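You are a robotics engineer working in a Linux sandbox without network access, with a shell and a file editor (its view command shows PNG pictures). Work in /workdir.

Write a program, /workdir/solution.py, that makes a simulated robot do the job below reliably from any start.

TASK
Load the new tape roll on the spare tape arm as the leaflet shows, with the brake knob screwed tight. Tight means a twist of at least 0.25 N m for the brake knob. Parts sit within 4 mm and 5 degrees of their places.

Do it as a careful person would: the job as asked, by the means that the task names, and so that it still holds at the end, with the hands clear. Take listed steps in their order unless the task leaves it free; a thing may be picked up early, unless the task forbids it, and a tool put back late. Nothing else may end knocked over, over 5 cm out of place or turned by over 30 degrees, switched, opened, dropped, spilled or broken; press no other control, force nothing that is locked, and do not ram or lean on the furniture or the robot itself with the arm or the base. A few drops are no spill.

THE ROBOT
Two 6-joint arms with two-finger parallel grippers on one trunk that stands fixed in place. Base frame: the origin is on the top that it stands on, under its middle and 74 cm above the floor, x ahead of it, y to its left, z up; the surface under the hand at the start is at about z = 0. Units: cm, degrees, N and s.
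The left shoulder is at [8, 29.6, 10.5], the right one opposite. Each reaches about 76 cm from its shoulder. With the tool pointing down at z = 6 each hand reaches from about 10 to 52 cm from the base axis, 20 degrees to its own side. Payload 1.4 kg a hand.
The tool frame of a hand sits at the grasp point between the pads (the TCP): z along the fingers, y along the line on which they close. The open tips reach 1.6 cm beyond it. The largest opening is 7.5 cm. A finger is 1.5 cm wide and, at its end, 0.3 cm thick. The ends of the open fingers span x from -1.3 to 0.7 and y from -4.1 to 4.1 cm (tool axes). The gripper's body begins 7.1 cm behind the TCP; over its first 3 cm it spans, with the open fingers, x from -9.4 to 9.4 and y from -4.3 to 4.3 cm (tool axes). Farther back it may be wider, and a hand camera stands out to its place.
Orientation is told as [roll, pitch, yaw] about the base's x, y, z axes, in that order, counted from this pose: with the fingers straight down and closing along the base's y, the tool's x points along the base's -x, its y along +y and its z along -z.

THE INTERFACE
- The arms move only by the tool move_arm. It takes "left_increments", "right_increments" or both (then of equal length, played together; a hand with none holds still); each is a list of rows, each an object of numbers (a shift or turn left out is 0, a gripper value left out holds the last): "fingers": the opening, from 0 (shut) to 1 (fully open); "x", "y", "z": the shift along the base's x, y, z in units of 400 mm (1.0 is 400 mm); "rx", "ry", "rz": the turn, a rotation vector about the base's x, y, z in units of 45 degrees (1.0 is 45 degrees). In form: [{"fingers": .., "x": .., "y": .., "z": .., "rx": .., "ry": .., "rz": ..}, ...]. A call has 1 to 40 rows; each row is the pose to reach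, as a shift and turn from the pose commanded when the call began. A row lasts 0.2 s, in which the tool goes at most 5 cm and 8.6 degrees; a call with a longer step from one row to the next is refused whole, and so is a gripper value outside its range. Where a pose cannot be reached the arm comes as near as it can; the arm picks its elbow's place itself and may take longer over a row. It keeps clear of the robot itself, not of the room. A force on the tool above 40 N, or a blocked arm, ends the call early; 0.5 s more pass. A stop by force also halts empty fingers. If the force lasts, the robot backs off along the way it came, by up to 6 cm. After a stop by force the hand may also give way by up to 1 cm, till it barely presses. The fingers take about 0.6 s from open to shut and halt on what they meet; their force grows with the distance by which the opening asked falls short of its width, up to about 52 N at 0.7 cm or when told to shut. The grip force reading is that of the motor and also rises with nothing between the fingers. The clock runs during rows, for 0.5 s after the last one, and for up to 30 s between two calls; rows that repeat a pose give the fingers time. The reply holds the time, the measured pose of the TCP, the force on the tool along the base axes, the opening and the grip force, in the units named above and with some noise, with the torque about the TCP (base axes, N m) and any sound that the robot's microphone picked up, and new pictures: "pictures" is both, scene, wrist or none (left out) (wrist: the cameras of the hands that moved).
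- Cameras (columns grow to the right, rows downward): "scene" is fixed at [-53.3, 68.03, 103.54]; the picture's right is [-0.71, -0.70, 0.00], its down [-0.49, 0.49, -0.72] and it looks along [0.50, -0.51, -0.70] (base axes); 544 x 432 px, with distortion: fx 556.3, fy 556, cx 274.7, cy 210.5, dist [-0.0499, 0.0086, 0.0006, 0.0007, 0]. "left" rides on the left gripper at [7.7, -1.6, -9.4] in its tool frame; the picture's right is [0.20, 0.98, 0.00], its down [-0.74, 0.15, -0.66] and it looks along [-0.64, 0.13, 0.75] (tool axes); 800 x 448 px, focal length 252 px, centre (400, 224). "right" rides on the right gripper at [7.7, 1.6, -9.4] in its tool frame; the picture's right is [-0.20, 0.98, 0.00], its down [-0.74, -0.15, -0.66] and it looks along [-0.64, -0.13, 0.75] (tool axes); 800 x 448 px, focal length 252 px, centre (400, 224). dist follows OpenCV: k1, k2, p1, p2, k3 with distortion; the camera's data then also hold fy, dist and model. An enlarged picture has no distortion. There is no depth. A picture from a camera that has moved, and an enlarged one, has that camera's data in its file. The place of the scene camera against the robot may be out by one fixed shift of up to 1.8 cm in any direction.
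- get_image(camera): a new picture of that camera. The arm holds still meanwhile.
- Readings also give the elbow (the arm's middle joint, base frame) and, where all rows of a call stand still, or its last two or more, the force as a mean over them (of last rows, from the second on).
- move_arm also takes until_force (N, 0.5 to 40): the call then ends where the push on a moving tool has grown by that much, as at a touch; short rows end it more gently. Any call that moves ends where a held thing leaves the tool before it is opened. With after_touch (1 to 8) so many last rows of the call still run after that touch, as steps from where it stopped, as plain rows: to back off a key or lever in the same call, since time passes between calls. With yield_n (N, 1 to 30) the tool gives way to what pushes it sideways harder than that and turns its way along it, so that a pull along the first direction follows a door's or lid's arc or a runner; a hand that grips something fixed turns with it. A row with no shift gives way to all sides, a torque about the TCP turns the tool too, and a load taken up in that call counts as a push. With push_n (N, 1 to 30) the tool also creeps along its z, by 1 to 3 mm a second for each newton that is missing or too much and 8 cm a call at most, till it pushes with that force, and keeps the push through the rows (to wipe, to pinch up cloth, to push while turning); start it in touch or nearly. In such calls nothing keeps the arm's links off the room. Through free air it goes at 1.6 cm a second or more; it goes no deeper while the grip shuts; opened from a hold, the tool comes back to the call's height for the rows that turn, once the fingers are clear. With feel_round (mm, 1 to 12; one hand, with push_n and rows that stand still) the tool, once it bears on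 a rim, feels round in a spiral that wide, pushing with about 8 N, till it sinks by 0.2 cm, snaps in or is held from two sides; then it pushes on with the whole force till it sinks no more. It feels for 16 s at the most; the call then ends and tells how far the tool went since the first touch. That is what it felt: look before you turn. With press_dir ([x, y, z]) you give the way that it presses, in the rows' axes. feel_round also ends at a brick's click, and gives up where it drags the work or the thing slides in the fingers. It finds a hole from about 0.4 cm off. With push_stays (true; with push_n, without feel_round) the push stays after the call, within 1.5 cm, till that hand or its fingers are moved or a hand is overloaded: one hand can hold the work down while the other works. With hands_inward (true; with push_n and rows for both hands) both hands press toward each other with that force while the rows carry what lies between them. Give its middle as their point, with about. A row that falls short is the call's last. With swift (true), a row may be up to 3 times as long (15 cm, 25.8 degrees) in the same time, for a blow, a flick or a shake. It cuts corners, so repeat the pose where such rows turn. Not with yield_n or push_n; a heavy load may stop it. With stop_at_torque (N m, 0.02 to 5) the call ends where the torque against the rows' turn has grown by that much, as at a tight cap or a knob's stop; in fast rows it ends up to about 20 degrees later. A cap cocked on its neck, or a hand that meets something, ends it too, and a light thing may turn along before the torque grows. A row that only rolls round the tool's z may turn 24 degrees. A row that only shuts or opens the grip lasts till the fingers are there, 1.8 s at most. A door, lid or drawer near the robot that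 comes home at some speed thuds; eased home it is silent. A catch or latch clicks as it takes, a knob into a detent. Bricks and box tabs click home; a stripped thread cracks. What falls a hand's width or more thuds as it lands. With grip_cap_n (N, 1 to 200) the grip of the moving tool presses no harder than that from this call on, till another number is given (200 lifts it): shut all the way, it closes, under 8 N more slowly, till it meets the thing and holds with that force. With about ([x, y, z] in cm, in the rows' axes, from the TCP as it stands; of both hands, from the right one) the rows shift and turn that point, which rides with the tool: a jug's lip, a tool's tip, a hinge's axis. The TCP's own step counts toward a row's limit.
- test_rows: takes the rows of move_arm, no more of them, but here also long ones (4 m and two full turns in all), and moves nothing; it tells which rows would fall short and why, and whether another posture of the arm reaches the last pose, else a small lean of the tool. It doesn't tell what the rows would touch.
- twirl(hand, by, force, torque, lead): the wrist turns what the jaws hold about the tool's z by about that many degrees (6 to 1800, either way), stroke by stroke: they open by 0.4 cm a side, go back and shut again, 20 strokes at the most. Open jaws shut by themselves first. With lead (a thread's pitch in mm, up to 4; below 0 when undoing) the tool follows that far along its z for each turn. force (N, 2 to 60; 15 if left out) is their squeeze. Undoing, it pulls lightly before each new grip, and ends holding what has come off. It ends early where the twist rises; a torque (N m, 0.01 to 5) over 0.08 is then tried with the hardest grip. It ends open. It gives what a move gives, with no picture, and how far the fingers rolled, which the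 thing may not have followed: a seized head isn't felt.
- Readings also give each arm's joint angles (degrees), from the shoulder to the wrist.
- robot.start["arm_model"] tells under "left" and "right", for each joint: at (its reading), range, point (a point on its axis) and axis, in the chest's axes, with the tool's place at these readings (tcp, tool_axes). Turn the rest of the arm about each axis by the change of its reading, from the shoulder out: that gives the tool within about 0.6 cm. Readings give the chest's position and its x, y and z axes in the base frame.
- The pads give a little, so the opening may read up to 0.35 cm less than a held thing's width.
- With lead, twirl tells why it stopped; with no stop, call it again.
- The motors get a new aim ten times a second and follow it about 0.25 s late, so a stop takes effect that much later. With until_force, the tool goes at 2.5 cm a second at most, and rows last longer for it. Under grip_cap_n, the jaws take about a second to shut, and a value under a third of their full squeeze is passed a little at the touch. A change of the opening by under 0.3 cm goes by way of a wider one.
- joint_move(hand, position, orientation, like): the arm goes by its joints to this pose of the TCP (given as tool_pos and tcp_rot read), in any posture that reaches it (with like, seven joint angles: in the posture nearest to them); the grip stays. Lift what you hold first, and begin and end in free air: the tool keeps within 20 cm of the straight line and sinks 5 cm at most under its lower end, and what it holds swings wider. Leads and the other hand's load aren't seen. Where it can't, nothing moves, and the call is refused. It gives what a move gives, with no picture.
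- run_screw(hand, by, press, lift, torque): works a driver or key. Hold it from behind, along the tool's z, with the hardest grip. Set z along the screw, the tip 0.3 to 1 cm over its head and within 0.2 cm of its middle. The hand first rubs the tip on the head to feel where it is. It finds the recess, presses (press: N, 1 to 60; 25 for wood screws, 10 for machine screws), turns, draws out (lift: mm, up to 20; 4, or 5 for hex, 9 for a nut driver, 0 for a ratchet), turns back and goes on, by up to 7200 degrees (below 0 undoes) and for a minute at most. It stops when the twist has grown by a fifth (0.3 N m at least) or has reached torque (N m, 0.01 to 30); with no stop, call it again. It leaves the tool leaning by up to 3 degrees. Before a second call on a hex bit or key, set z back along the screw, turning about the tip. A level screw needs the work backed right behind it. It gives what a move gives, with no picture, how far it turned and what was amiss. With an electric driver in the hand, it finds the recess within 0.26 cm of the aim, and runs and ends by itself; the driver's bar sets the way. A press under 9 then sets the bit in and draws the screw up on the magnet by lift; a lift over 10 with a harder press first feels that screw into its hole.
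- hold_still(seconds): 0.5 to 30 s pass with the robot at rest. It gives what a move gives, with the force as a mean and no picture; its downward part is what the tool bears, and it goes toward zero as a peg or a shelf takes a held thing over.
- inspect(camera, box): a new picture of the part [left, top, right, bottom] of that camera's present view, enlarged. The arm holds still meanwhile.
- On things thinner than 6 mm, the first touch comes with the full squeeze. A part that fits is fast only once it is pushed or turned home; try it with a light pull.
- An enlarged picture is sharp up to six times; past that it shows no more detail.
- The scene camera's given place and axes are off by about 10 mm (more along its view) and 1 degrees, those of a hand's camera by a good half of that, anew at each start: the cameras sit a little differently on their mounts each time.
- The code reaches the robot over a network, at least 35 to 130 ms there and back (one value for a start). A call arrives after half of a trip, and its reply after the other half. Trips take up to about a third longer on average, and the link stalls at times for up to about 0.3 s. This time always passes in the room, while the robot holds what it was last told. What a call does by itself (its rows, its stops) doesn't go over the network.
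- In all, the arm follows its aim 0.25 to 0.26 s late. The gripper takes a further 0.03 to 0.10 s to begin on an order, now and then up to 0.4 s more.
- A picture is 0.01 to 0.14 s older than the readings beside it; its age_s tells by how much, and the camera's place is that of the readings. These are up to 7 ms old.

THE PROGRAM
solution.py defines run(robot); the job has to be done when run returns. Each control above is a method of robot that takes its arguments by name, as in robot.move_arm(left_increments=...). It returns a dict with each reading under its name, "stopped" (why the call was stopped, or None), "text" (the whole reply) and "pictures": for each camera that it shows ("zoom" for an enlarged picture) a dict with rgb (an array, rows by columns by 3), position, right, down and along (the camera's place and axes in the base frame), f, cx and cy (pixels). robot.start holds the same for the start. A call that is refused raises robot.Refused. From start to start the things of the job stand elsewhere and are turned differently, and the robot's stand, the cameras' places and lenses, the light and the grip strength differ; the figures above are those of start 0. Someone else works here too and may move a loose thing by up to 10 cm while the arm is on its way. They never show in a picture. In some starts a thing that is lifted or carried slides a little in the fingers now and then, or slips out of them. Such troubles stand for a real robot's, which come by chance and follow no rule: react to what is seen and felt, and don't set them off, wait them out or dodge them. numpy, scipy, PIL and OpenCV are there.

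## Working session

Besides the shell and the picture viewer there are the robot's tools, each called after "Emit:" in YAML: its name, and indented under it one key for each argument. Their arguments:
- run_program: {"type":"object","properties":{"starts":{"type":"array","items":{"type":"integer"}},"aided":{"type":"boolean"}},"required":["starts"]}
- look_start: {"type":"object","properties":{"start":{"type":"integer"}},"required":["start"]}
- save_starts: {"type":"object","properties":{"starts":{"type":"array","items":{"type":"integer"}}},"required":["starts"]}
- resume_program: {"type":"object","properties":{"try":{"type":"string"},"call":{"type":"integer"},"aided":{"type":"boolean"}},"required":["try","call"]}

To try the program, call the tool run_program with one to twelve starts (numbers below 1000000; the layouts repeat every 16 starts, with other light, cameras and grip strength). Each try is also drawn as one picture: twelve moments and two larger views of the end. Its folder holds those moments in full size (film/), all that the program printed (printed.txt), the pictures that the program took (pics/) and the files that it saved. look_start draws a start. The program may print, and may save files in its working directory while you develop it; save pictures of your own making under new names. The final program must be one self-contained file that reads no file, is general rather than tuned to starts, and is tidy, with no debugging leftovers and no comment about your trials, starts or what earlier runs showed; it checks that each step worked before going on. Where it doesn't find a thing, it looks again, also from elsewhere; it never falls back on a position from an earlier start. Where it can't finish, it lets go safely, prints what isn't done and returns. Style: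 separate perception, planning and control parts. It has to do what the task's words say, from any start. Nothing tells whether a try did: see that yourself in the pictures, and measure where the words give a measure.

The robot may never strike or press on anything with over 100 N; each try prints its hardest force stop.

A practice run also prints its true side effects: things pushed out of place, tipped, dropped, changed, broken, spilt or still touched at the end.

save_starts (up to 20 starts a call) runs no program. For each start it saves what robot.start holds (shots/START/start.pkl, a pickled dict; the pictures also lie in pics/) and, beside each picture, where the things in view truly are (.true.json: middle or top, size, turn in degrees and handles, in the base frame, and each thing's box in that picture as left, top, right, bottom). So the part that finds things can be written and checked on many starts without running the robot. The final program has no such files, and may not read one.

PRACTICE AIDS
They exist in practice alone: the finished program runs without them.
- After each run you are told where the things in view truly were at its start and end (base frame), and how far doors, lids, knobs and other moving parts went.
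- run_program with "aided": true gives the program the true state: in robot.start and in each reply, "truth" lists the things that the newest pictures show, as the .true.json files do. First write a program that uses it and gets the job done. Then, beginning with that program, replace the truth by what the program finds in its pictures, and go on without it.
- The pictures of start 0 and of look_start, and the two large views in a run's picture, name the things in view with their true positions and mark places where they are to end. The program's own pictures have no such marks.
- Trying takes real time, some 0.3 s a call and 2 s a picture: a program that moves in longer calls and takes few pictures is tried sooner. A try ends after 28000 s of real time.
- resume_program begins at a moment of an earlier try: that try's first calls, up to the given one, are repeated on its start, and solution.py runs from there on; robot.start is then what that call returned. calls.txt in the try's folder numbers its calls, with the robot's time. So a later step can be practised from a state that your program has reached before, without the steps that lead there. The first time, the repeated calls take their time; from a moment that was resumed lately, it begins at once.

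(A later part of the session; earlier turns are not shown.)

```bash
cd /workdir && cat src/d_planning.py src/e_control.py src/f_job.py
```

```text
# ======================================================================================
# Planning: grips, places to look from, and ways that keep clear
# ======================================================================================

SURVEY = np.radians([(turn, -5, 68, 83, 52, 112) for turn in (50, 20, -15, -50)])
WATCH = np.radians((-30, -5, 68, 83, 52, 112))
HOVER = SPINDLE_TIP + 1.6       # height of a part's underside as it comes over the spindle
LIMIT_MARGIN = 3 * DEG
JOINT_COST = np.array([1.0, 1.0, 0.8, 0.6, 0.5, 0.3])

OBSTACLES = {name: [Tube(thing.radius, 0, thing.height)] for name, thing in THINGS.items()}
OBSTACLES["hub"] = [Tube(4.8, 0, 0.3), Tube(3.8, 0, 4.7), Tube(1.3, 0, 6.6)]
OBSTACLES["disc"] = THINGS["disc"].solids
OBSTACLES["arm"] = [box((-2.8, 20), (-3, 3), (0, 3.4)), box((8.3, 17), (-5.5, 5.5), (0, 2.5)), Tube(0.6, 0, SPINDLE_TIP)]


def load_balls(name):
    """Balls that fill a carried part, in its own frame."""
    layers = {"hub": ((4.0, 0.8, 0.85, 16), (2.0, 0.8, 0.85, 8), (0, 0.8, 0.85, 1), (2.0, 3.0, 1.9, 6)),
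              "roll": ((6.0, 2.3, 2.4, 16), (7.1, 1.0, 1.1, 24), (4.8, 1.0, 1.1, 16)),
              "disc": ((4.4, 0.8, 0.85, 16), (2.4, 0.8, 0.85, 9), (0, 1.0, 1.05, 1)),
              "knob": ((1.2, 1.15, 1.2, 6), (0, 1.15, 1.2, 1))}[name]
    return np.vstack([np.c_[ring(r, z, count), np.full(count, size)] for r, z, size, count in layers])


def clearance(world, hand, postures, gap=None, skip=(), others=None, floor=True):
    """For each posture, how far the arm and its load stay from everything else.

    Things named in `skip` don't count.  `others` are the postures of the other arm to keep clear of.
    Without `floor` the fingers and the load may come down to the table.
    """
    tool, joints = world.arm(hand, postures)
    centres, radii = robot_balls(tool, joints, world.gap[hand] if gap is None else gap)
    body, wrist = centres[..., :LINK_BALLS - 4, :], LINK_BALLS
    low = wrist + len(HAND_BALLS)
    for name in [n for n, parent in world.parent.items() if parent == hand]:
        load = load_balls(name)
        centres = np.concatenate([centres, carry(tool @ world.value[name], load[:, :3])], -2)
        radii = np.r_[radii, load[:, 3]]

    def apart(these, other_centres, other_radii):
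        gaps = length(centres[..., these, None, :] - other_centres[..., None, :, :]) - other_radii
        return (gaps - radii[these, None]).min((-1, -2))

    moving = slice(2, None)
    room = [(centres[..., 2] - radii)[..., 2:None if floor else low].min(-1),
            apart(moving, MAST_BALLS[:, :3], MAST_BALLS[:, 3]),
            apart(slice(wrist, None), body[..., :6, :], radii[:6])]
    for q in [None] if others is None else others:
        room.append(apart(moving, *world.balls(other_hand(hand), q)) - 1.0)
    for name, parent in world.parent.items():
        if parent != hand and name not in skip:
            local = carry(inverse(world.pose(name)), centres[..., moving, :])
            room += [(solid.distance(local) - radii[moving]).min(-1) for solid in OBSTACLES[name]]
    return np.min(room, axis=0)


def find_way(world, hand, goal, margin=2.5):
    """Postures from where the arm is to `goal`, joined by joint moves that keep clear."""
    start = world.q[hand]
    ends = np.array([start, goal])
    end_room, end_places = clearance(world, hand, ends), world.arm(hand, ends)[0][:, :3, 3]

    def clear(postures):
        away = length(world.arm(hand, postures)[0][:, None, :3, 3] - end_places)
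        return clearance(world, hand, postures) > np.minimum((end_room - 0.3 + 0.12 * away).min(1), margin)

    def passable(a, b):
        return clear(np.linspace(a, b, int(np.abs(b - a).max() / (1.5 * DEG)) + 3)).all()

    if passable(start, goal):
        return [goal]
    random = np.random.default_rng(1)
    limits = world.chain[hand].limits + (LIMIT_MARGIN, -LIMIT_MARGIN)
    for spread in (0.6, 1.0, 2.0):
        share = np.clip(random.uniform(-0.4, 1.4, (300, 1)), 0, 1)
        nodes = start + share * (goal - start) + spread * random.normal(size=(300, 6)) * np.radians([8, 16, 14, 12, 6, 6])
        nodes = np.clip(nodes, *limits.T)
        nodes = np.vstack([ends, nodes[clear(nodes)][:120]])
        cost = length((nodes[:, None] - nodes) * JOINT_COST) + 0.05
        checked = np.zeros(cost.shape, bool)
        for _ in range(400):
            before = shortest_path(cost, indices=0, return_predecessors=True)[1]
            if before[1] < 0:
                break
            route = [1]
            while route[0] != 0:
                route.insert(0, before[route[0]])
            for a, b in zip(route, route[1:]):
                if not checked[a, b] and not passable(nodes[a], nodes[b]):
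                    cost[a, b] = cost[b, a] = np.inf
                    break
                checked[a, b] = checked[b, a] = True
            else:
                return list(nodes[route[1:]])
    raise Setback(f"no clear way for the {hand} arm")


@dataclass
class Grip:
    """How a hand holds a part: leaning outward by `tilt`, pointing toward `azimuth`."""
    name: str
    hand: str
    tilt: float
    side: int           # the side of the roll's wall that is held
    azimuth: float

    def pose(self, place):
        """The tool's pose when the part stands upright at `place`."""
        thing = THINGS[self.name]
        axes = turned((0, 0, self.azimuth)) @ turned((0, -self.tilt, 0)) @ np.diag([-1.0, 1, -1])
        tip = np.add(place, (0, 0, thing.grip_height)) + self.side * thing.grip_offset * axes[:, 1]
        return frame(tip - FINGERTIP * axes[:, 2], axes)

    def approach(self, place):
        """The pose from which the fingers go straight in."""
        thing = THINGS[self.name]
        return self.pose(place) @ shift(z=-(thing.height - thing.grip_height + 3.0) / np.cos(self.tilt))

    def opening(self):
        return min(THINGS[self.name].grip_width + 2.6, FULL_GAP)


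def bearing(world, hand, place):
    """The direction from an arm's foot to a place."""
    dx, dy, _ = place - world.arm(hand)[1][0]
    return np.arctan2(dy, dx)


def seed_posture(world, hand, place):
    inward = world.chain[hand].axes[0, 2]
    return np.r_[inward * bearing(world, hand, place), np.radians([15, 85, 60, 90, 0])]


def rate_grips(world, grips, place, poses_of, skip):
    """A cost for each grip at `place` (infinite: not possible) and its postures along `poses_of`."""
    hand, name = grips[0].hand, grips[0].name
    q, margin = world.posture(hand, np.array([poses_of(grip) for grip in grips]), seed_posture(world, hand, place))
    margin = margin.min(1)
    room = np.full(len(grips), -np.inf)
    able = margin > LIMIT_MARGIN
    if able.any():
        room[able] = clearance(world, hand, q[able], grips[0].opening(), skip, [WATCH], floor=False).min(1)
    askew = np.abs(wrap(np.array([grip.azimuth for grip in grips]) - bearing(world, hand, place)))
    cost = (askew / (60 * DEG) + 2 * np.maximum(1 - margin / (12 * DEG), 0) + 3 * np.maximum(1 - room / 3, 0)
            + np.maximum(q[..., 2].max(1) * -1 + 45 * DEG, 0))
    return np.where(able & (room > 0.8), cost, np.inf), q


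def table_grips(world, name, hand, tilt, side, place):
    """The grips with which a hand can take or leave a part at a place on the table: (cost, grip)."""
    azimuths = bearing(world, hand, place) + np.radians(np.arange(-105, 106, 15))
    if name == "knob":
        valley = heading(world.pose(name))
        azimuths = azimuths[7] + wrap(valley - azimuths[7], 60 * DEG) + np.radians([-120, -60, 0, 60, 120])
    grips = [Grip(name, hand, tilt, side, azimuth) for azimuth in azimuths]
    cost, _ = rate_grips(world, grips, place, lambda g: [g.pose(place), shift(z=2) @ g.pose(place), g.approach(place)],
                         [name])
    return cost.min(), grips[cost.argmin()]


def spindle_grips(world, name, hand, tilt, side):
    """The best grip with which a hand can lower a part onto the spindle: (cost, grip)."""
    foot = world.pose("arm")[:3, 3]
    azimuths = bearing(world, hand, foot) + np.radians(np.arange(-60, 61, 7.5))
    grips = [Grip(name, hand, tilt, side, azimuth) for azimuth in azimuths]
    heights = (HOVER + 1.5 * (name == "roll"), THINGS[name].seat - 0.5)
    cost, _ = rate_grips(world, grips, foot, lambda g: [g.pose(foot + (0, 0, z)) for z in heights],
                         [n for n, parent in world.parent.items() if parent == "arm"] + [name, "arm"])
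    if name == "roll":
        from_gap = np.abs(wrap(azimuths + side * 90 * DEG + 8 * DEG * -side - heading(world.pose("hub")) - 60 * DEG, 120 * DEG))
        cost += np.where(from_gap < 22 * DEG, from_gap / (20 * DEG), np.inf)
    return cost.min(), grips[cost.argmin()]


def grip_styles(name, hands=HANDS):
    """(cost, hand, tilt, side) for every way of holding a part."""
    return [(abs(tilt - 20) / 15, hand, tilt * DEG, side) for hand in hands for tilt in range(5, 50, 5)
            for side in ((1, -1) if THINGS[name].grip_offset else (1,))]


def plan_transfer(world, name):
    """The grips at the table and at the spindle with which one hand can mount a part; None if none can."""
    place = world.pose(name)[:3, 3]
    plans = []
    for cost, *style in grip_styles(name):
        mount_cost, at_spindle = spindle_grips(world, name, *style)
        if np.isfinite(mount_cost):
            take_cost, at_table = table_grips(world, name, *style, place)
            plans.append((cost + mount_cost + take_cost, at_table, at_spindle))
    cost, *grips = min(plans, key=lambda plan: plan[0], default=(np.inf,))
    return grips if np.isfinite(cost) else None


def viewpoint(world, hand, points, elevation, others=None, across=None, unlike=()):
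    """A posture from which a hand's camera has `points` in clear sight, from about `elevation`.

    It keeps clear of the other arm at `others`, looks across the level direction `across`,
    and stays away from the camera places in `unlike`.
    """
    random = np.random.default_rng(2)
    q = random.uniform(*np.radians([(-70, -70, 40, -20, 45, -110), (110, 45, 140, 84, 135, 110)]), (30000, 6))
    mount = world.value[hand, "mount"]
    tool = world.arm(hand, q)[0]
    eyes = (tool @ mount)[:, :3, 3]
    sight = np.mean(points, 0) - eyes
    rise = np.arcsin(-unit(sight)[:, 2])
    cost = (np.abs(rise - elevation) / (12 * DEG) + np.abs(length(sight) - 22) / 6
            + length((q - world.q[hand]) * JOINT_COST) / 1.5)
    if across is not None:
        cost += 3 * np.abs(unit(sight[:, :2]) @ unit(across[:2]))
    for eye in unlike:
        cost += 10 * (length(eyes - eye) < 8)
    in_tool = np.einsum("npi,nij->npj", points - tool[:, None, :3, 3], tool[:, :3, :3])
    seen = carry(inverse(mount), in_tool)
    framed = np.flatnonzero((np.abs(seen[..., :2]) < seen[..., 2:] * (1.35, 0.8)).all((1, 2)))
    framed = framed[np.argsort(cost[framed])][:1500]
    rays = (in_tool[framed] - mount[:3, 3]).reshape(-1, 3)
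    hidden = np.isfinite(HAND_SHADE.hit(mount[:3, 3], rays)).reshape(len(framed), -1).any(1)
    best = framed[~hidden][:200]
    for other in [None] if others is None else others:
        centres, radii = (column[:LINK_BALLS + len(HAND_BALLS)] for column in world.balls(other_hand(hand), other))
        lines = points - eyes[best, None]
        share = np.clip(np.einsum("npi,nbi->npb", lines, centres - eyes[best, None]) / (lines ** 2).sum(-1)[..., None], 0, 1)
        miss = length(eyes[best, None, None] + share[..., None] * lines[:, :, None] - centres)
        cost[best] += 4 * (miss < radii).any(2).mean(1)
    best = best[clearance(world, hand, q[best], others=others) > 4]
    if not len(best):
        raise Setback(f"no place for the {hand} camera to look from")
    return q[best[cost[best].argmin()]]


# ======================================================================================
# Control: moving the arms and taking pictures
# ======================================================================================

DITHER = np.radians([0.6, 1.0, -1.0, 1.0, 0.8, 0.7])


class Stopped(Setback):
    """The robot ended a move early."""


class Arm:
    """Drives one arm through postures (as its motors read them) and keeps track of its command."""

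    def __init__(self, rig, hand):
        self.rig, self.world, self.hand = rig, rig.world, hand
        self.chain = self.world.chain[hand]
        self.aim = self.world.q[hand].copy()    # the posture it is told to have
        self.sag = np.zeros(6)                  # what a load adds to that
        self.opening = FULL_GAP

    def play(self, postures, **options):
        """One row for each posture."""
        for first in range(0, len(postures), 40):
            aims = np.asarray(postures[first:first + 40]) - self.sag
            start, poses = self.chain.forward(self.aim)[0], self.chain.forward(aims)[0]
            steps = np.c_[(poses - start)[:, :3, 3] / 40, turn_of(poses[:, :3, :3] @ start[:3, :3].T) / (45 * DEG)]
            rows = [dict(zip(("x", "y", "z", "rx", "ry", "rz"), step), fingers=self.opening / FULL_GAP)
                    for step in steps.tolist()]
            reply = self.rig.call("move_arm", **{self.hand + "_increments": rows}, **options)
            self.aim = aims[-1]
            if reply["stopped"] or "out of reach" in reply["text"]:
                self.aim = self.world.q[self.hand] - self.sag
                raise Stopped(f"the {self.hand} arm stopped: {reply['stopped'] or 'out of reach'}")

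    def resting(self):
        """The posture it would come to if its joints had no friction."""
        return self.aim + self.sag

    def glide(self, postures, pace=3.5):
        """Through the postures by joint moves, at `pace` cm a row at most, easing in and out."""
        corners = [self.resting(), *postures]
        dense = np.vstack([corners[0], *(np.linspace(a, b, 31)[1:] for a, b in zip(corners, corners[1:]))])
        poses = self.chain.forward(dense)[0]
        swing = length(turn_of(poses[1:, :3, :3] @ np.swapaxes(poses[:-1, :3, :3], 1, 2)))
        rows = np.r_[0, np.cumsum(np.maximum(length(np.diff(poses[:, :3, 3], axis=0)), swing / (1.9 * DEG)) / pace + 1e-9)]
        speed = np.minimum(np.arange(1, int(rows[-1]) + 4), 3.0)
        progress = np.cumsum(np.minimum(speed, speed[::-1])) if len(speed) > 5 else np.cumsum(np.ones(len(speed)))
        self.play(np.array([np.interp(progress / progress[-1] * rows[-1], rows, column) for column in dense.T]).T)

    def travel(self, goal):
        self.glide(find_way(self.world, self.hand, goal), 2.5 if self.rig.load(self.hand) else 4.0)

    def postures(self, poses):
        q, margin = self.world.posture(self.hand, np.asarray(poses), self.resting())
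        if np.min(margin) < 0:
            raise Setback(f"the {self.hand} arm cannot reach there")
        return q

    def pose(self):
        """Where the tool truly is."""
        return self.world.pose(self.hand)

    def aimed_pose(self):
        return self.world.arm(self.hand, self.resting())[0]

    def slide(self, pose, pace=1.0):
        """Take the tool straight to a true pose."""
        self.glide(self.postures(between(self.aimed_pose(), pose, 6)), pace)

    def settle(self, strength=1.6):
        """Shake the friction out of the joints with a fading dither, and learn where the arm rests."""
        fade = strength * np.r_[np.linspace(1, 0, 9) * (-1) ** np.arange(9), 0]
        self.play(self.resting() + fade[:, None] * DITHER)
        if self.rig.load(self.hand):
            self.sag = self.world.q[self.hand] - self.aim
        else:
            self.aim, self.sag = self.world.q[self.hand].copy(), np.zeros(6)

    def set_fingers(self, opening, **options):
        self.opening = opening
        self.play([self.resting()] * 5, **options)


class Rig:
    """The robot, with every reply passed on to the filter."""

    def __init__(self, robot):
        self.robot, self.reply = robot, robot.start
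        self.world = World(robot.start)
        self.arms = {hand: Arm(self, hand) for hand in HANDS}
        self.tint = dict.fromkeys(HANDS, 1.0)

    def call(self, control, **arguments):
        try:
            self.reply = getattr(self.robot, control)(**arguments)
        except self.robot.Refused as refusal:
            raise Setback(f"{control} was refused: {refusal}") from refusal
        self.world.read(self.reply)
        return self.reply

    def load(self, hand):
        return next((name for name, parent in self.world.parent.items() if parent == hand), None)

    def wide_view(self, hand):
        picture = self.robot.get_image(camera=hand)["pictures"][hand]
        tint = table_tint(self.world, View(hand, picture, self.reply))
        if tint is not None:
            self.tint[hand] = tint
        return View(hand, picture, self.reply, self.tint[hand])

    def close_view(self, hand, points):
        """An enlarged picture of some points; None if the camera does not face them."""
        lens = self.robot.start["pictures"][hand]
        whole = View(hand, lens, self.reply)
        seen = carry(inverse(self.world.pose(whole.camera)), points)
        pixels = whole.project(seen[seen[:, 2] > 3])
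        if not whole.inside(pixels).any():
            return None
        low, high = np.clip([pixels.min(0), pixels.max(0)], 0, whole.size)
        half = whole.size / 2 * np.clip(((high - low + 12) / whole.size).max(), 1 / 6, 1)
        middle = np.clip((low + high) / 2, half, whole.size - half)
        picture = self.robot.inspect(camera=hand, box=np.r_[middle - half, middle + half].round().astype(int).tolist())
        return View(hand, picture["pictures"]["zoom"], self.reply, self.tint[hand])


# ======================================================================================
# The job
# ======================================================================================

def extent(world, name, margin=0.6):
    """Points that enclose a thing (of the tape arm: its spindle and what lies round its foot)."""
    thing = THINGS[name]
    if name == "arm":
        local = np.vstack([ring(4.0 + margin, 0, 8), ring(margin, SPINDLE_TIP + margin, 4)])
    else:
        local = np.vstack([ring(thing.radius + margin, z, 12) for z in (-margin, thing.height + margin)])
    return carry(world.pose(name), local)


def leave_start(rig):
    for arm in rig.arms.values():
        arm.slide(shift(-6, 0, 8) @ arm.aimed_pose() @ nudge(np.r_[0, 0, 0, 0, -15 * DEG, 0]), 2.0)
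    for arm in rig.arms.values():
        arm.glide([np.radians((-10, -25, 85, 80, 90, 0))], 4.0)


def sweep(rig):
    """Wide views of the whole table from above."""
    views = []
    for hand, arm in rig.arms.items():
        for posture in SURVEY:
            arm.travel(posture)
            views.append(rig.wide_view(hand))
            track(rig.world, views[-1], hand)
            views[-1].slopes.clear()
        arm.travel(WATCH)
    return views


def survey(rig):
    views = sweep(rig)
    missing = locate(rig.world, views, ("roll", "disc", "arm", "hub", "knob"))
    calibrate(rig.world, views)
    rig.world.read(rig.reply)
    return missing


def study(rig, hand, names, any_turn=False):
    """Enlarge some things in a hand's camera and refine them; tells for each what `track` found."""
    view = rig.close_view(hand, np.vstack([extent(rig.world, name) for name in names]))
    return [view and track(rig.world, view, name, any_turn) for name in names]
```

```bash
cd /workdir && cat dev/devlog.py dev/exp1_body.py dev/viz.py build.py; wc runs/009_start6/printed.txt; ls runs/009_start6 runs/009_start6/film
```

```text
import pickle,time,sys,traceback
sys.path.insert(0,'/workdir/dev')
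np.set_printoptions(precision=2,suppress=True,linewidth=200)
class Log:
    def __init__(s,robot):
        s.r=robot;s.start=robot.start;s.Refused=robot.Refused;s.f=open('log.pkl','wb');s.n=0;s.truth={};s.put('start',{},robot.start)
    def put(s,n,k,r):
        r=dict(r);r['pictures']={c:dict(p,rgb=cv2.imencode('.png',p['rgb'],[cv2.IMWRITE_PNG_COMPRESSION,1])[1]) for c,p in r.get('pictures',{}).items()}
        for t in r.get('truth') or []: s.truth[t['name'].split()[-1]]=t
        pickle.dump((n,k,r),s.f);s.f.flush()
    def __getattr__(s,n):
        def f(**k):
            r=getattr(s.r,n)(**k);s.n+=1;s.put(n,k,r);return r
        return f
_track,_match=track,match_outline
VIEWS=open('views.pkl','wb');LAST=[];QUIET=[True]
def match_outline(w,v,k,*a):
    m=_match(w,v,k,*a);LAST.append(m);return m
def track(w,v,key,*a,**k):
    LAST.clear();before=w.pose(key);r=_track(w,v,key,*a,**k);ms=[m for m in LAST if m]
    if ms and not QUIET[0]:
        m=max(ms,key=lambda m:m.quality)
        print(f'      [{RIG[0].robot.n}] {v.hand} x{v.focal/251.6:.1f} {key} {r} n{m.count} q{m.quality:.2f}',m.twist[:3],np.degrees(m.twist[3:]))
    if ms: pickle.dump(dict(n=RIG[0].robot.n,hand=v.hand,key=key,ok=r,reply=v.reply['time_s'],value=w.value,parent=w.parent,q=w.q,gap=w.gap,tint=RIG[0].tint[v.hand],focal=v.focal),VIEWS);VIEWS.flush()
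    return r
RIG=[]
_Rig=Rig
def Rig(robot):
    RIG.append(_Rig(Log(robot)));return RIG[0]
def tell(rig,name):
    t=rig.robot.truth.get(name);P=rig.world.pose(name);A=rig.world.pose('arm')
    c=carry(inverse(A)@P,[(0,0,THINGS[name].height/2)])[0]
    print(f'   {name}: est rel spindle',c,'lean %.1f'%(lean(P)/DEG),'yaw %.0f'%(heading(P)/DEG),'| truth',t and (t['centre'],t['tilt'],t['yaw'],t['foot_top_z']))
def feel(arm,tag=''):
    r=arm.rig.reply;h=arm.hand;D=arm.pose();A=arm.aimed_pose()
    print(f'   {tag} t{r["time_s"]} z {D[2,3]:.2f} lag',(D-A)[:3,3],np.degrees(turn_of(D[:3,:3]@A[:3,:3].T)),'F',r.get(h+'_mean force',r[h+'_wrist_force']),'M',r[h+'_wrist_torque'],'gap',r[h+'_finger_gap'],r[h+'_grip_force'],
          [l for l in r['text'].split('\n') if not l.startswith(('left_','right_','time_s','chest','left joints','right joints'))] or '')
def take(rig,grip):
    w=rig.world;arm=rig.arms[grip.hand];name=grip.name;hand=grip.hand
    arm.set_fingers(grip.opening())
    place=lambda:w.pose(name)[:3,3]
    arm.travel(w.posture(hand,grip.approach(place()),seed_posture(w,hand,place()))[0]);arm.settle()
    v=rig.wide_view(hand)
    for k in (hand,*w.parent): track(w,v,k)
    study(rig,hand,[name],True);tell(rig,name)
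    if name=='knob': grip.azimuth+=wrap(heading(w.pose(name))-grip.azimuth,60*DEG)
    arm.slide(grip.approach(place()));arm.slide(grip.pose(place())@shift(z=-.4));arm.settle(1.2);study(rig,hand,[name])
    arm.slide(grip.pose(place()));feel(arm,'down');arm.set_fingers(0);feel(arm,'shut')
    w.put(name,hand,inverse(arm.pose())@w.pose(name),(.25,.25,.25,3*DEG,3*DEG,4*DEG))
    arm.slide(shift(z=2)@arm.aimed_pose());feel(arm,'lift');arm.slide(shift(z=3)@arm.aimed_pose());feel(arm,'lift');arm.settle();feel(arm,'settled');print('   sag',arm.sag/DEG)
    study(rig,hand,[name]);tell(rig,name);print('   in hand',w.value[name][:3,3])
def goal(w,grip,z):
    P=w.pose(grip.name);foot=w.pose('arm')[:3,3];held=w.value[grip.name]
    nominal=grip.pose(foot+(0,0,z))@held
    return frame(foot+(0,0,z),turned((0,0,heading(nominal))))@inverse(held)
def mount(rig,grip):
    w=rig.world;arm=rig.arms[grip.hand];name=grip.name;hand=grip.hand;o=other_hand(hand);foot=w.pose('arm')[:3,3];thing=THINGS[name]
    arm.travel(w.posture(hand,goal(w,grip,HOVER),seed_posture(w,hand,foot))[0]);feel(arm,'hover');arm.settle();print('   sag',arm.sag/DEG)
    way=arm.postures([goal(w,grip,z) for z in (HOVER,9,thing.seat)])
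    pts=np.vstack([ring(min(thing.radius,5),z,6) for z in (thing.seat,HOVER+thing.height*.7)])+foot
    rig.arms[o].travel(viewpoint(w,o,pts,22*DEG,way,foot-w.pose((hand,'mount'))[:3,3]));print('   observer',w.q[o]/DEG,w.pose((o,'mount'))[:3,3])
    on=[n for n,p in w.parent.items() if p=='arm']
    v=rig.wide_view(o)
    for k in w.parent: track(w,v,k)
    for z in (HOVER,thing.capture+.8,thing.capture+.8):
        arm.slide(goal(w,grip,z));arm.settle(1.6 if z==HOVER else 1.2);w.loosen(name,(.03,.03,.03,.005,.005,.005))
        study(rig,hand,[name]);study(rig,hand,['arm',*on]);study(rig,o,['arm',*on]);study(rig,o,[name]);tell(rig,name)
    z=thing.capture+.8
    while z>thing.seat-.9:
        z-=.6 if z>thing.capture-1.5 else 1.0
        arm.slide(goal(w,grip,z),.4);feel(arm,'aim %.1f'%z)
        if (arm.pose()-arm.aimed_pose())[2,3]>1.3: break
    w.loosen(name,(.2,.2,.2,.03,.03,.03));study(rig,o,[name]);tell(rig,name)
    if name=='knob': return
    arm.sag[:]=0;arm.glide([w.q[hand]]);feel(arm,'unloaded')
    arm.set_fingers(thing.grip_width+(.7 if name=='roll' else 2));feel(arm,'open')
    w.put(name,'arm',inverse(w.pose('arm'))@frame(foot+(0,0,thing.seat),turned((0,0,heading(w.pose(name))))),(.1,.1,.3,.02,.02,.1))
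    arm.slide(goal_free(arm,HOVER+thing.grip_height+1.5));arm.set_fingers(7.5)
    study(rig,o,[name]);study(rig,hand,[name]);tell(rig,name)
    for a in rig.arms.values(): a.travel(WATCH)
def goal_free(arm,z):
    P=arm.aimed_pose();P[2,3]=z;return P
def run(robot):
    rig=Rig(robot);w=rig.world;leave_start(rig);print(survey(rig));QUIET[0]=False
    for n in w.parent: tell(rig,n)
    print(w.pose('arm')[:3,3])
    for name in ORDER:
        a,b=plan_transfer(w,name);print(a,b);take(rig,a);mount(rig,b)
import numpy as np, cv2
from PIL import Image
def overlay(C,world,view,keys,scale=2,gamma=.75):
    im=cv2.resize((255*np.clip(view.rgb/255,0,1)**gamma).astype(np.uint8),None,fx=scale,fy=scale,interpolation=cv2.INTER_CUBIC)
    for key in keys:
        pose=C.inverse(world.pose(view.camera))@world.pose(key)
        o=C.Outline(world,view,key,pose)
        if not len(o): continue
        px,_=view.flow(pose,o.points)
        tol=.45+.015*view.focal/np.median(C.carry(pose,o.points)[:,2])
        off,st=C.find_edges(view,o,px,2*tol)
        for q,a,b in zip(px,off,st):
            cv2.circle(im,tuple((q*scale*8-4).astype(int)),9,(0,255,0) if b>.25 and abs(a)<tol else (255,255,0) if b>.25 else (255,0,255),-1,cv2.LINE_AA,3)
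    return im
def sheet(ims,path,cols=2):
    H=max(i.shape[0] for i in ims);W=max(i.shape[1] for i in ims);m=np.zeros((H*((len(ims)+cols-1)//cols),W*cols,3),np.uint8)
    for k,i in enumerate(ims): m[k//cols*H:k//cols*H+i.shape[0],k%cols*W:k%cols*W+i.shape[1]]=i
    Image.fromarray(m).save(path)
import glob,sys,os
os.chdir('/workdir')
src=''.join(open(f).read() for f in sorted(glob.glob('src/*.py'))).rstrip()+'\n'
open('dev/core.py','w').write(src)
if len(sys.argv)>1:
    open('solution.py','w').write(src if sys.argv[1]=='final' else src+''.join('\n'+open(f'dev/{n}.py').read() for n in sys.argv[1:]))
  235  3897 22431 runs/009_start6/printed.txt
runs/009_start6:
calls.txt
film
film.png
log.pkl
pics
printed.txt
solution.py
views.pkl

runs/009_start6/film:
00_0s.png
01_25s.png
02_53s.png
03_94s.png
04_122s.png
05_156s.png
06_201s.png
07_256s.png
08_319s.png
09_378s.png
10_470s.png
11_554s.png
```

```bash
cd /workdir && cut -c1-170 runs/009_start6/printed.txt | grep -v "track \(left\|right\) \(left\|right\)" | awk 'NR>0' | tail -n 120
```

```text
      [127] left x2.6 roll True n140 q0.72 [-0.05  0.09  0.18] [ 0.56 -0.33  0.04]
   roll: est rel spindle [0.12 0.13 6.18] lean 1.7 yaw -35 | truth ([31.1, -0.1, 6.0], 1, -31.0, [3.3, 8.6])
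   unloaded t347.1 z 7.50 lag [-0.16  0.03 -0.06] [0.11 0.33 0.19] F [0.4, 0.8, -0.1] M [-0.04, 0.25, 0.08] gap 4.47 47.8 
   open t348.9 z 7.49 lag [-0.08  0.05 -0.06] [0.11 0.33 0.09] F [-0.5, -0.44, -0.53] M [-0.04, -0.05, -0.03] gap 4.97 0.1 
      [132] left x2.6 roll True n222 q0.72 [0.08 0.15 0.43] [0.1  0.38 0.05]
      [133] right x2.0 roll False n238 q0.53 [ 0.27 -0.16 -0.08] [ 0.07  0.09 -0.2 ]
   roll: est rel spindle [0.07 0.05 6.06] lean 0.4 yaw -35 | truth ([31.1, 0.0, 5.9], 0, -30.0, [3.5, 8.3])
Grip(name='disc', hand='right', tilt=0.3490658503988659, side=1, azimuth=np.float64(-0.49517728153439644)) Grip(name='disc', hand='right', tilt=0.3490658503988659, side=1
      [139] right x1.0 right True n116 q0.95 [ 0. -0.  0.] [-0.01 -0.01  0.  ]
      [139] right x1.0 disc True n97 q0.90 [-0.16 -0.14  0.12] [-0.06  0.23 -0.12]
      [139] right x1.0 arm False n43 q0.24 [-0.02  0.01  0.  ] [ 0.01 -0.01  0.06]
      [139] right x1.0 knob True n120 q0.75 [-0.2   0.03  0.  ] [-0.09  0.1   0.36]
      [140] right x2.4 disc True n97 q0.83 [-0.04  0.    0.05] [0.17 0.05 0.02]
   disc: est rel spindle [ -3.09 -23.42   1.11] lean 0.1 yaw -0 | truth ([27.8, -23.3, 1.0], 0, 22.0, [0.0, 2.0])
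      [144] right x2.2 disc True n77 q0.81 [-0.08 -0.08  0.1 ] [-0.03 -0.09 -0.1 ]
   down t398.1 z 2.53 lag [0.03 0.05 0.27] [ 0.01  0.11 -0.03] F [0.3, -0.7, 1.3] M [-0.03, 0.11, 0.03] gap 6.75 0.1 
   shut t399.9 z 2.44 lag [0.06 0.03 0.18] [ 0.04 -0.02 -0.1 ] F [-0.12, 0.32, 0.78] M [-0.03, -0.02, 0.02] gap 4.03 49.6 
   lift t401.5 z 3.73 lag [-0.14 -0.03 -0.54] [-0.27  0.6   0.01] F [-0.2, 0.4, -2.2] M [0.0, -0.02, -0.03] gap 4.03 50.4 
   lift t403.3 z 6.75 lag [-0.01 -0.03 -0.53] [-0.22  0.71  0.  ] F [0.1, 0.4, -1.9] M [0.05, -0.07, -0.03] gap 4.03 50.0 
   settled t405.9 z 7.20 lag [0. 0. 0.] [0. 0. 0.] F [0.1, 0.2, -1.0] M [-0.07, 0.03, 0.01] gap 4.03 49.8 
   sag [-0.07  0.06  0.12 -0.09 -0.09 -0.12]
      [150] right x2.1 disc True n93 q0.81 [0.   0.05 0.03] [ 0.27  0.23 -0.  ]
   disc: est rel spindle [ -3.21 -23.44   5.9 ] lean 0.5 yaw 0 | truth ([27.8, -23.3, 5.7], 0, 22.0, [4.7, 6.8])
   in hand [0.37 0.   2.43]
   hover t415.4 z 16.32 lag [ 0.26 -0.24  0.21] [ 0.4  -0.41 -0.87] F [-2.6, -3.9, -2.3] M [0.03, -0.07, -0.06] gap 4.03 50.9 
   sag [-0.2   0.23 -0.05  0.17 -0.26 -0.2 ]
   observer [  0.2  -20.63 127.43  71.32  51.53  22.35] [13.02 19.39 24.41]
      [154] left x1.0 roll True n209 q0.84 [ 0.29 -0.21  0.11] [-0.28 -0.25 -0.07]
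      [154] left x1.0 disc True n82 q0.84 [ 0.11 -0.01 -0.03] [-0.25  0.7   0.11]
      [154] left x1.0 hub False n35 q0.37 [-0.07 -0.02 -0.03] [-0.01 -0.04 -0.07]
      [157] right x2.1 disc True n93 q0.68 [-0.02  0.01  0.01] [ 0.03 -0.32  0.  ]
      [158] right x2.0 arm True n27 q0.84 [-0.03  0.21 -0.12] [0.21 0.13 0.31]
      [158] right x2.0 roll True n123 q0.58 [ 0.08  0.04 -0.1 ] [ 0.31 -0.1  -0.01]
      [159] left x2.3 roll True n207 q0.63 [0.06 0.01 0.04] [-0.12 -0.16  0.01]
      [159] left x2.3 hub False n35 q0.40 [-0.06 -0.    0.01] [-0.04 -0.08 -0.06]
      [160] left x2.6 disc True n82 q0.82 [0.2  0.13 0.05] [-0.24  0.44  0.06]
   disc: est rel spindle [-0.06 -0.02 14.51] lean 0.2 yaw 79 | truth ([31.0, 0.1, 14.3], 0, 101.0, [13.3, 15.4])
      [163] right x2.1 disc False n93 q0.50 [-0.01 -0.02  0.  ] [ 0.11 -0.5   0.  ]
      [164] right x1.8 arm True n29 q0.70 [0.07 0.06 0.05] [0.24 0.33 0.01]
      [164] right x1.8 roll True n96 q0.83 [ 0.03  0.01 -0.01] [-0.15  0.06 -0.01]
      [165] left x2.3 roll True n128 q0.78 [ 0.04 -0.03 -0.01] [-0.16  0.11  0.01]
      [166] left x2.9 disc True n77 q0.68 [0.12 0.04 0.02] [-0.27  0.4   0.02]
   disc: est rel spindle [-0.05  0.21 11.18] lean 0.5 yaw 79 | truth ([31.0, 0.3, 11.0], 0, 102.0, [10.0, 12.1])
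      [169] right x2.1 disc True n93 q0.56 [-0.05  0.    0.02] [ 0.25 -0.74  0.  ]
      [170] right x1.8 arm True n28 q0.70 [ 0.02  0.07 -0.04] [0.11 0.19 0.13]
      [170] right x1.8 roll True n99 q0.80 [ 0.01  0.03 -0.05] [-0.04 -0.1   0.  ]
      [171] left x2.3 roll True n138 q0.70 [ 0.05 -0.04  0.02] [-0.11  0.05 -0.01]
      [172] left x2.9 disc True n78 q0.63 [0.12 0.11 0.08] [-0.15  0.5   0.04]
   disc: est rel spindle [-0.06 -0.04 11.64] lean 0.3 yaw 79 | truth ([31.0, 0.0, 11.5], 0, 101.0, [10.5, 12.5])
   aim 9.8 t444.2 z 12.63 lag [-0.06 -0.11  0.38] [ 0.17 -0.17 -0.07] F [1.1, 1.1, 2.4] M [-0.07, 0.06, 0.02] gap 4.03 49.8 
   aim 9.2 t445.7 z 12.04 lag [-0.04 -0.13  0.39] [ 0.21 -0.16 -0.07] F [1.4, 0.1, 0.1] M [-0.03, 0.0, -0.01] gap 4.03 50.3 
   aim 8.6 t447.1 z 11.40 lag [-0.04 -0.07  0.35] [ 0.33 -0.22 -0.06] F [0.6, 1.2, 0.3] M [-0.06, 0.04, 0.03] gap 4.03 49.6 
   aim 8.0 t448.4 z 10.92 lag [-0.05 -0.09  0.48] [ 0.37 -0.22 -0.06] F [0.7, 1.4, 3.2] M [-0.19, 0.12, 0.02] gap 4.03 50.1 
   aim 7.0 t450.0 z 10.84 lag [-0.09 -0.05  1.39] [ 0.69 -0.33 -0.02] F [0.8, 1.9, 7.4] M [-0.23, 0.25, 0.0] gap 4.03 50.0 
      [178] left x3.1 disc False n77 q0.40 [ 0.02 -0.04  0.04] [0.39 0.89 0.01]
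   disc: est rel spindle [-0.12  0.02  9.41] lean 0.8 yaw 79 | truth ([31.0, 0.1, 9.3], 0, 101.0, [8.3, 10.3])
   unloaded t451.5 z 10.93 lag [ 0.08 -0.05  0.09] [ 0.14  0.01 -0.16] F [0.0, 0.6, 2.3] M [-0.11, 0.08, -0.03] gap 4.03 49.8 
   open t453.2 z 10.92 lag [ 0.06 -0.02  0.08] [ 0.08 -0.06 -0.1 ] F [-0.55, -0.56, -0.11] M [0.04, 0.04, -0.02] gap 6.2 0.1 
      [183] left x3.2 disc False n86 q0.42 [0.17 0.17 0.38] [-0.41  1.04  0.01]
      [184] right x2.1 disc True n84 q0.58 [-0.01  0.02  0.27] [ 0.06 -1.15  0.  ]
   disc: est rel spindle [-0.05  0.02  9.32] lean 1.1 yaw 79 | truth ([31.0, 0.1, 9.3], 0, 101.0, [8.3, 10.3])
Grip(name='knob', hand='right', tilt=0.3490658503988659, side=1, azimuth=np.float64(0.520471678862062)) Grip(name='knob', hand='right', tilt=0.3490658503988659, side=1, a
      [190] right x1.0 right True n100 q0.92 [-0. -0.  0.] [ 0.05 -0.04 -0.04]
      [190] right x1.0 roll False n64 q0.52 [-0.29 -0.01  0.11] [0.18 0.16 0.36]
      [190] right x1.0 disc True n35 q0.71 [0.07 0.09 0.18] [ 0.01 -0.66  0.12]
      [190] right x1.0 arm True n73 q0.60 [ 0.    0.19 -0.01] [-0.21  0.12  0.07]
      [190] right x1.0 knob True n139 q0.69 [-0.11 -0.26  0.  ] [-0.13  0.25 -0.22]
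      [191] right x3.8 knob True n139 q0.60 [-0.05 -0.07  0.06] [ -0.01   0.03 -11.37]
   knob: est rel spindle [ 10.04 -13.96   1.25] lean 0.0 yaw -30 | truth ([41.0, -13.9, 1.2], 0, 61.0, [0.0, 2.3])
      [195] right x3.4 knob True n137 q0.63 [-0.1  -0.03  0.06] [-0.    0.09 -0.1 ]
   down t497.1 z 2.70 lag [-0.01 -0.02  0.39] [-0.01 -0.34 -0.05] F [-0.4, -0.8, 1.0] M [-0.05, 0.03, 0.03] gap 6.29 0.0 
   shut t499.1 z 2.62 lag [ 0.02 -0.02  0.3 ] [ 0.07 -0.28 -0.01] F [-1.98, -0.76, 0.55] M [0.01, 0.03, -0.04] gap 4.59 50.4 
   lift t500.5 z 3.61 lag [-0.14 -0.16 -0.72] [-0.4   0.85 -0.04] F [-1.6, -1.0, -3.2] M [0.01, -0.08, -0.01] gap 4.59 50.4 
   lift t502.1 z 6.31 lag [-0.03 -0.15 -1.02] [-0.45  0.93 -0.14] F [0.3, 0.4, -2.8] M [-0.01, -0.08, 0.0] gap 4.59 50.3 
   settled t504.7 z 7.05 lag [0. 0. 0.] [0. 0. 0.] F [0.2, -0.2, 0.6] M [-0.04, -0.01, -0.03] gap 4.59 50.4 
   sag [-0.15  0.3   0.21  0.04 -0.13 -0.  ]
      [201] right x3.4 knob True n127 q0.70 [-0.03 -0.07  0.02] [-0.6   0.45 -0.54]
   knob: est rel spindle [  9.78 -14.05   5.7 ] lean 1.7 yaw -30 | truth ([40.8, -13.9, 5.5], 1, 61.0, [4.3, 6.7])
   in hand [0.45 0.01 2.61]
   hover t509.9 z 16.94 lag [0.09 0.08 0.63] [ 1.58 -0.85  0.44] F [-2.3, -3.9, -2.1] M [0.1, -0.02, 0.03] gap 4.59 50.2 
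   sag [-0.16  0.49 -0.04  0.3  -0.16 -0.13]
   observer [  5.89  -7.02 118.6   68.63  53.77  27.27] [17.97 17.16 24.17]
      [205] left x1.0 roll True n117 q0.89 [ 0.02 -0.08  0.  ] [-0.17  0.03 -0.03]
      [205] left x1.0 disc False n88 q0.53 [0.16 0.28 0.27] [-0.16  0.92  0.05]
      [205] left x1.0 arm True n44 q0.79 [ 0.02 -0.09 -0.04] [ 0.05 -0.19 -0.27]
      [205] left x1.0 knob True n65 q0.78 [-0.06  0.19 -0.  ] [ 0.25 -0.07  0.28]
      [208] right x3.3 knob True n128 q0.68 [-0.01 -0.03  0.02] [-0.   -0.04 -0.06]
      [209] right x2.1 arm True n56 q0.78 [ 0.1   0.18 -0.16] [0.16 0.05 0.28]
      [209] right x2.1 roll True n88 q0.94 [ 0.    0.09 -0.09] [-0.03 -0.   -0.02]
      [209] right x2.1 disc False n85 q0.41 [-0.04  0.03 -0.02] [0.01 0.1  0.01]
      [210] left x2.0 arm True n42 q0.75 [ 0.02 -0.02 -0.01] [ 0.02 -0.07 -0.11]
      [210] left x2.0 roll True n122 q0.93 [0.01 0.03 0.03] [-0.05  0.02  0.03]
      [210] left x2.0 disc False n89 q0.19 [0.13 0.09 0.12] [-0.34  0.29  0.01]
      [211] left x3.7 knob True n75 q0.69 [-0.15  0.3   0.15] [-0.12  0.11  0.05]
   knob: est rel spindle [-0.15 -0.01 14.9 ] lean 0.1 yaw -10 | truth ([30.9, 0.1, 14.8], 1, 81.0, [13.6, 16.0])
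      [214] right x3.4 knob True n129 q0.65 [-0.04 -0.06  0.04] [ 0.06 -0.04 -0.05]
      [215] right x2.0 arm True n49 q0.79 [ 0.01  0.1  -0.17] [-0.02  0.11  0.22]
      [215] right x2.0 roll True n85 q0.96 [-0.02  0.02 -0.02] [-0.09 -0.06  0.01]
      [215] right x2.0 disc False n81 q0.42 [-0.04  0.04  0.04] [-0.04  0.09  0.01]
      [216] left x2.0 arm True n34 q0.78 [ 0.03 -0.07 -0.06] [ 0.02 -0.11 -0.09]
      [216] left x2.0 roll True n113 q0.92 [ 0.02  0.01 -0.01] [0.   0.02 0.01]
      [216] left x2.0 disc False n87 q0.24 [0.11 0.09 0.06] [-0.42  0.25  0.  ]
      [217] left x3.9 knob True n75 q0.65 [-0.13  0.26  0.06] [-0.07  0.09  0.14]
   knob: est rel spindle [ 0.02  0.15 14.13] lean 0.2 yaw -10 | truth ([31.0, 0.2, 14.0], 1, 81.0, [12.8, 15.2])
      [220] right x3.4 knob True n129 q0.65 [-0.04 -0.07  0.06] [ 0.06 -0.07 -0.08]
      [221] right x2.0 arm True n49 q0.77 [ 0.09  0.04 -0.13] [0.09 0.08 0.06]
      [221] right x2.0 roll True n86 q0.96 [ 0.01  0.04 -0.05] [-0.07 -0.03 -0.01]
      [221] right x2.0 disc False n82 q0.35 [-0.14  0.06  0.1 ] [0.13 0.04 0.01]
      [222] left x2.0 arm True n34 q0.76 [-0.01 -0.06 -0.02] [ 0.04 -0.03 -0.1 ]
      [222] left x2.0 roll True n115 q0.93 [ 0.03  0.01 -0.03] [0.03 0.04 0.01]
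      [222] left x2.0 disc False n87 q0.19 [0.11 0.09 0.09] [-0.36  0.32  0.01]
      [223] left x3.9 knob True n75 q0.66 [-0.14  0.24  0.1 ] [-0.05  0.05  0.07]
   knob: est rel spindle [ 0.05  0.07 14.13] lean 0.1 yaw -10 | truth ([31.1, 0.1, 14.0], 1, 82.0, [12.8, 15.2])
   aim 12.3 t547.6 z 14.83 lag [-0.04 -0.1  -0.14] [-0.39  0.32 -0.08] F [1.6, 1.7, 2.0] M [-0.08, 0.0, 0.02] gap 4.59 49.7 
   aim 11.7 t549.0 z 14.20 lag [-0.02 -0.09 -0.17] [-0.45  0.38 -0.06] F [1.7, 1.6, 0.4] M [-0.09, 0.02, 0.0] gap 4.59 49.2 
   aim 11.1 t550.4 z 13.87 lag [-0.02 -0.05  0.1 ] [-0.02  0.29  0.03] F [3.7, 3.3, 3.7] M [-0.26, 0.15, 0.04] gap 4.59 50.1 
   aim 10.5 t551.8 z 13.83 lag [-0.02 -0.05  0.65] [ 0.31  0.03 -0.06] F [2.6, 1.7, 6.9] M [-0.27, 0.19, 0.04] gap 4.59 50.1 
   aim 9.5 t553.4 z 13.73 lag [-0.05 -0.04  1.55] [ 1.2  -0.78  0.02] F [1.3, 1.1, 10.1] M [-0.23, 0.22, 0.02] gap 4.59 50.1 
      [229] left x4.3 knob False n60 q0.51 [-0.18  0.22  0.28] [0.27 1.23 1.29]
   knob: est rel spindle [-0.07  0.06 12.22] lean 1.4 yaw -10 | truth ([31.0, 0.0, 12.2], 0, 81.0, [11.0, 13.4])
```

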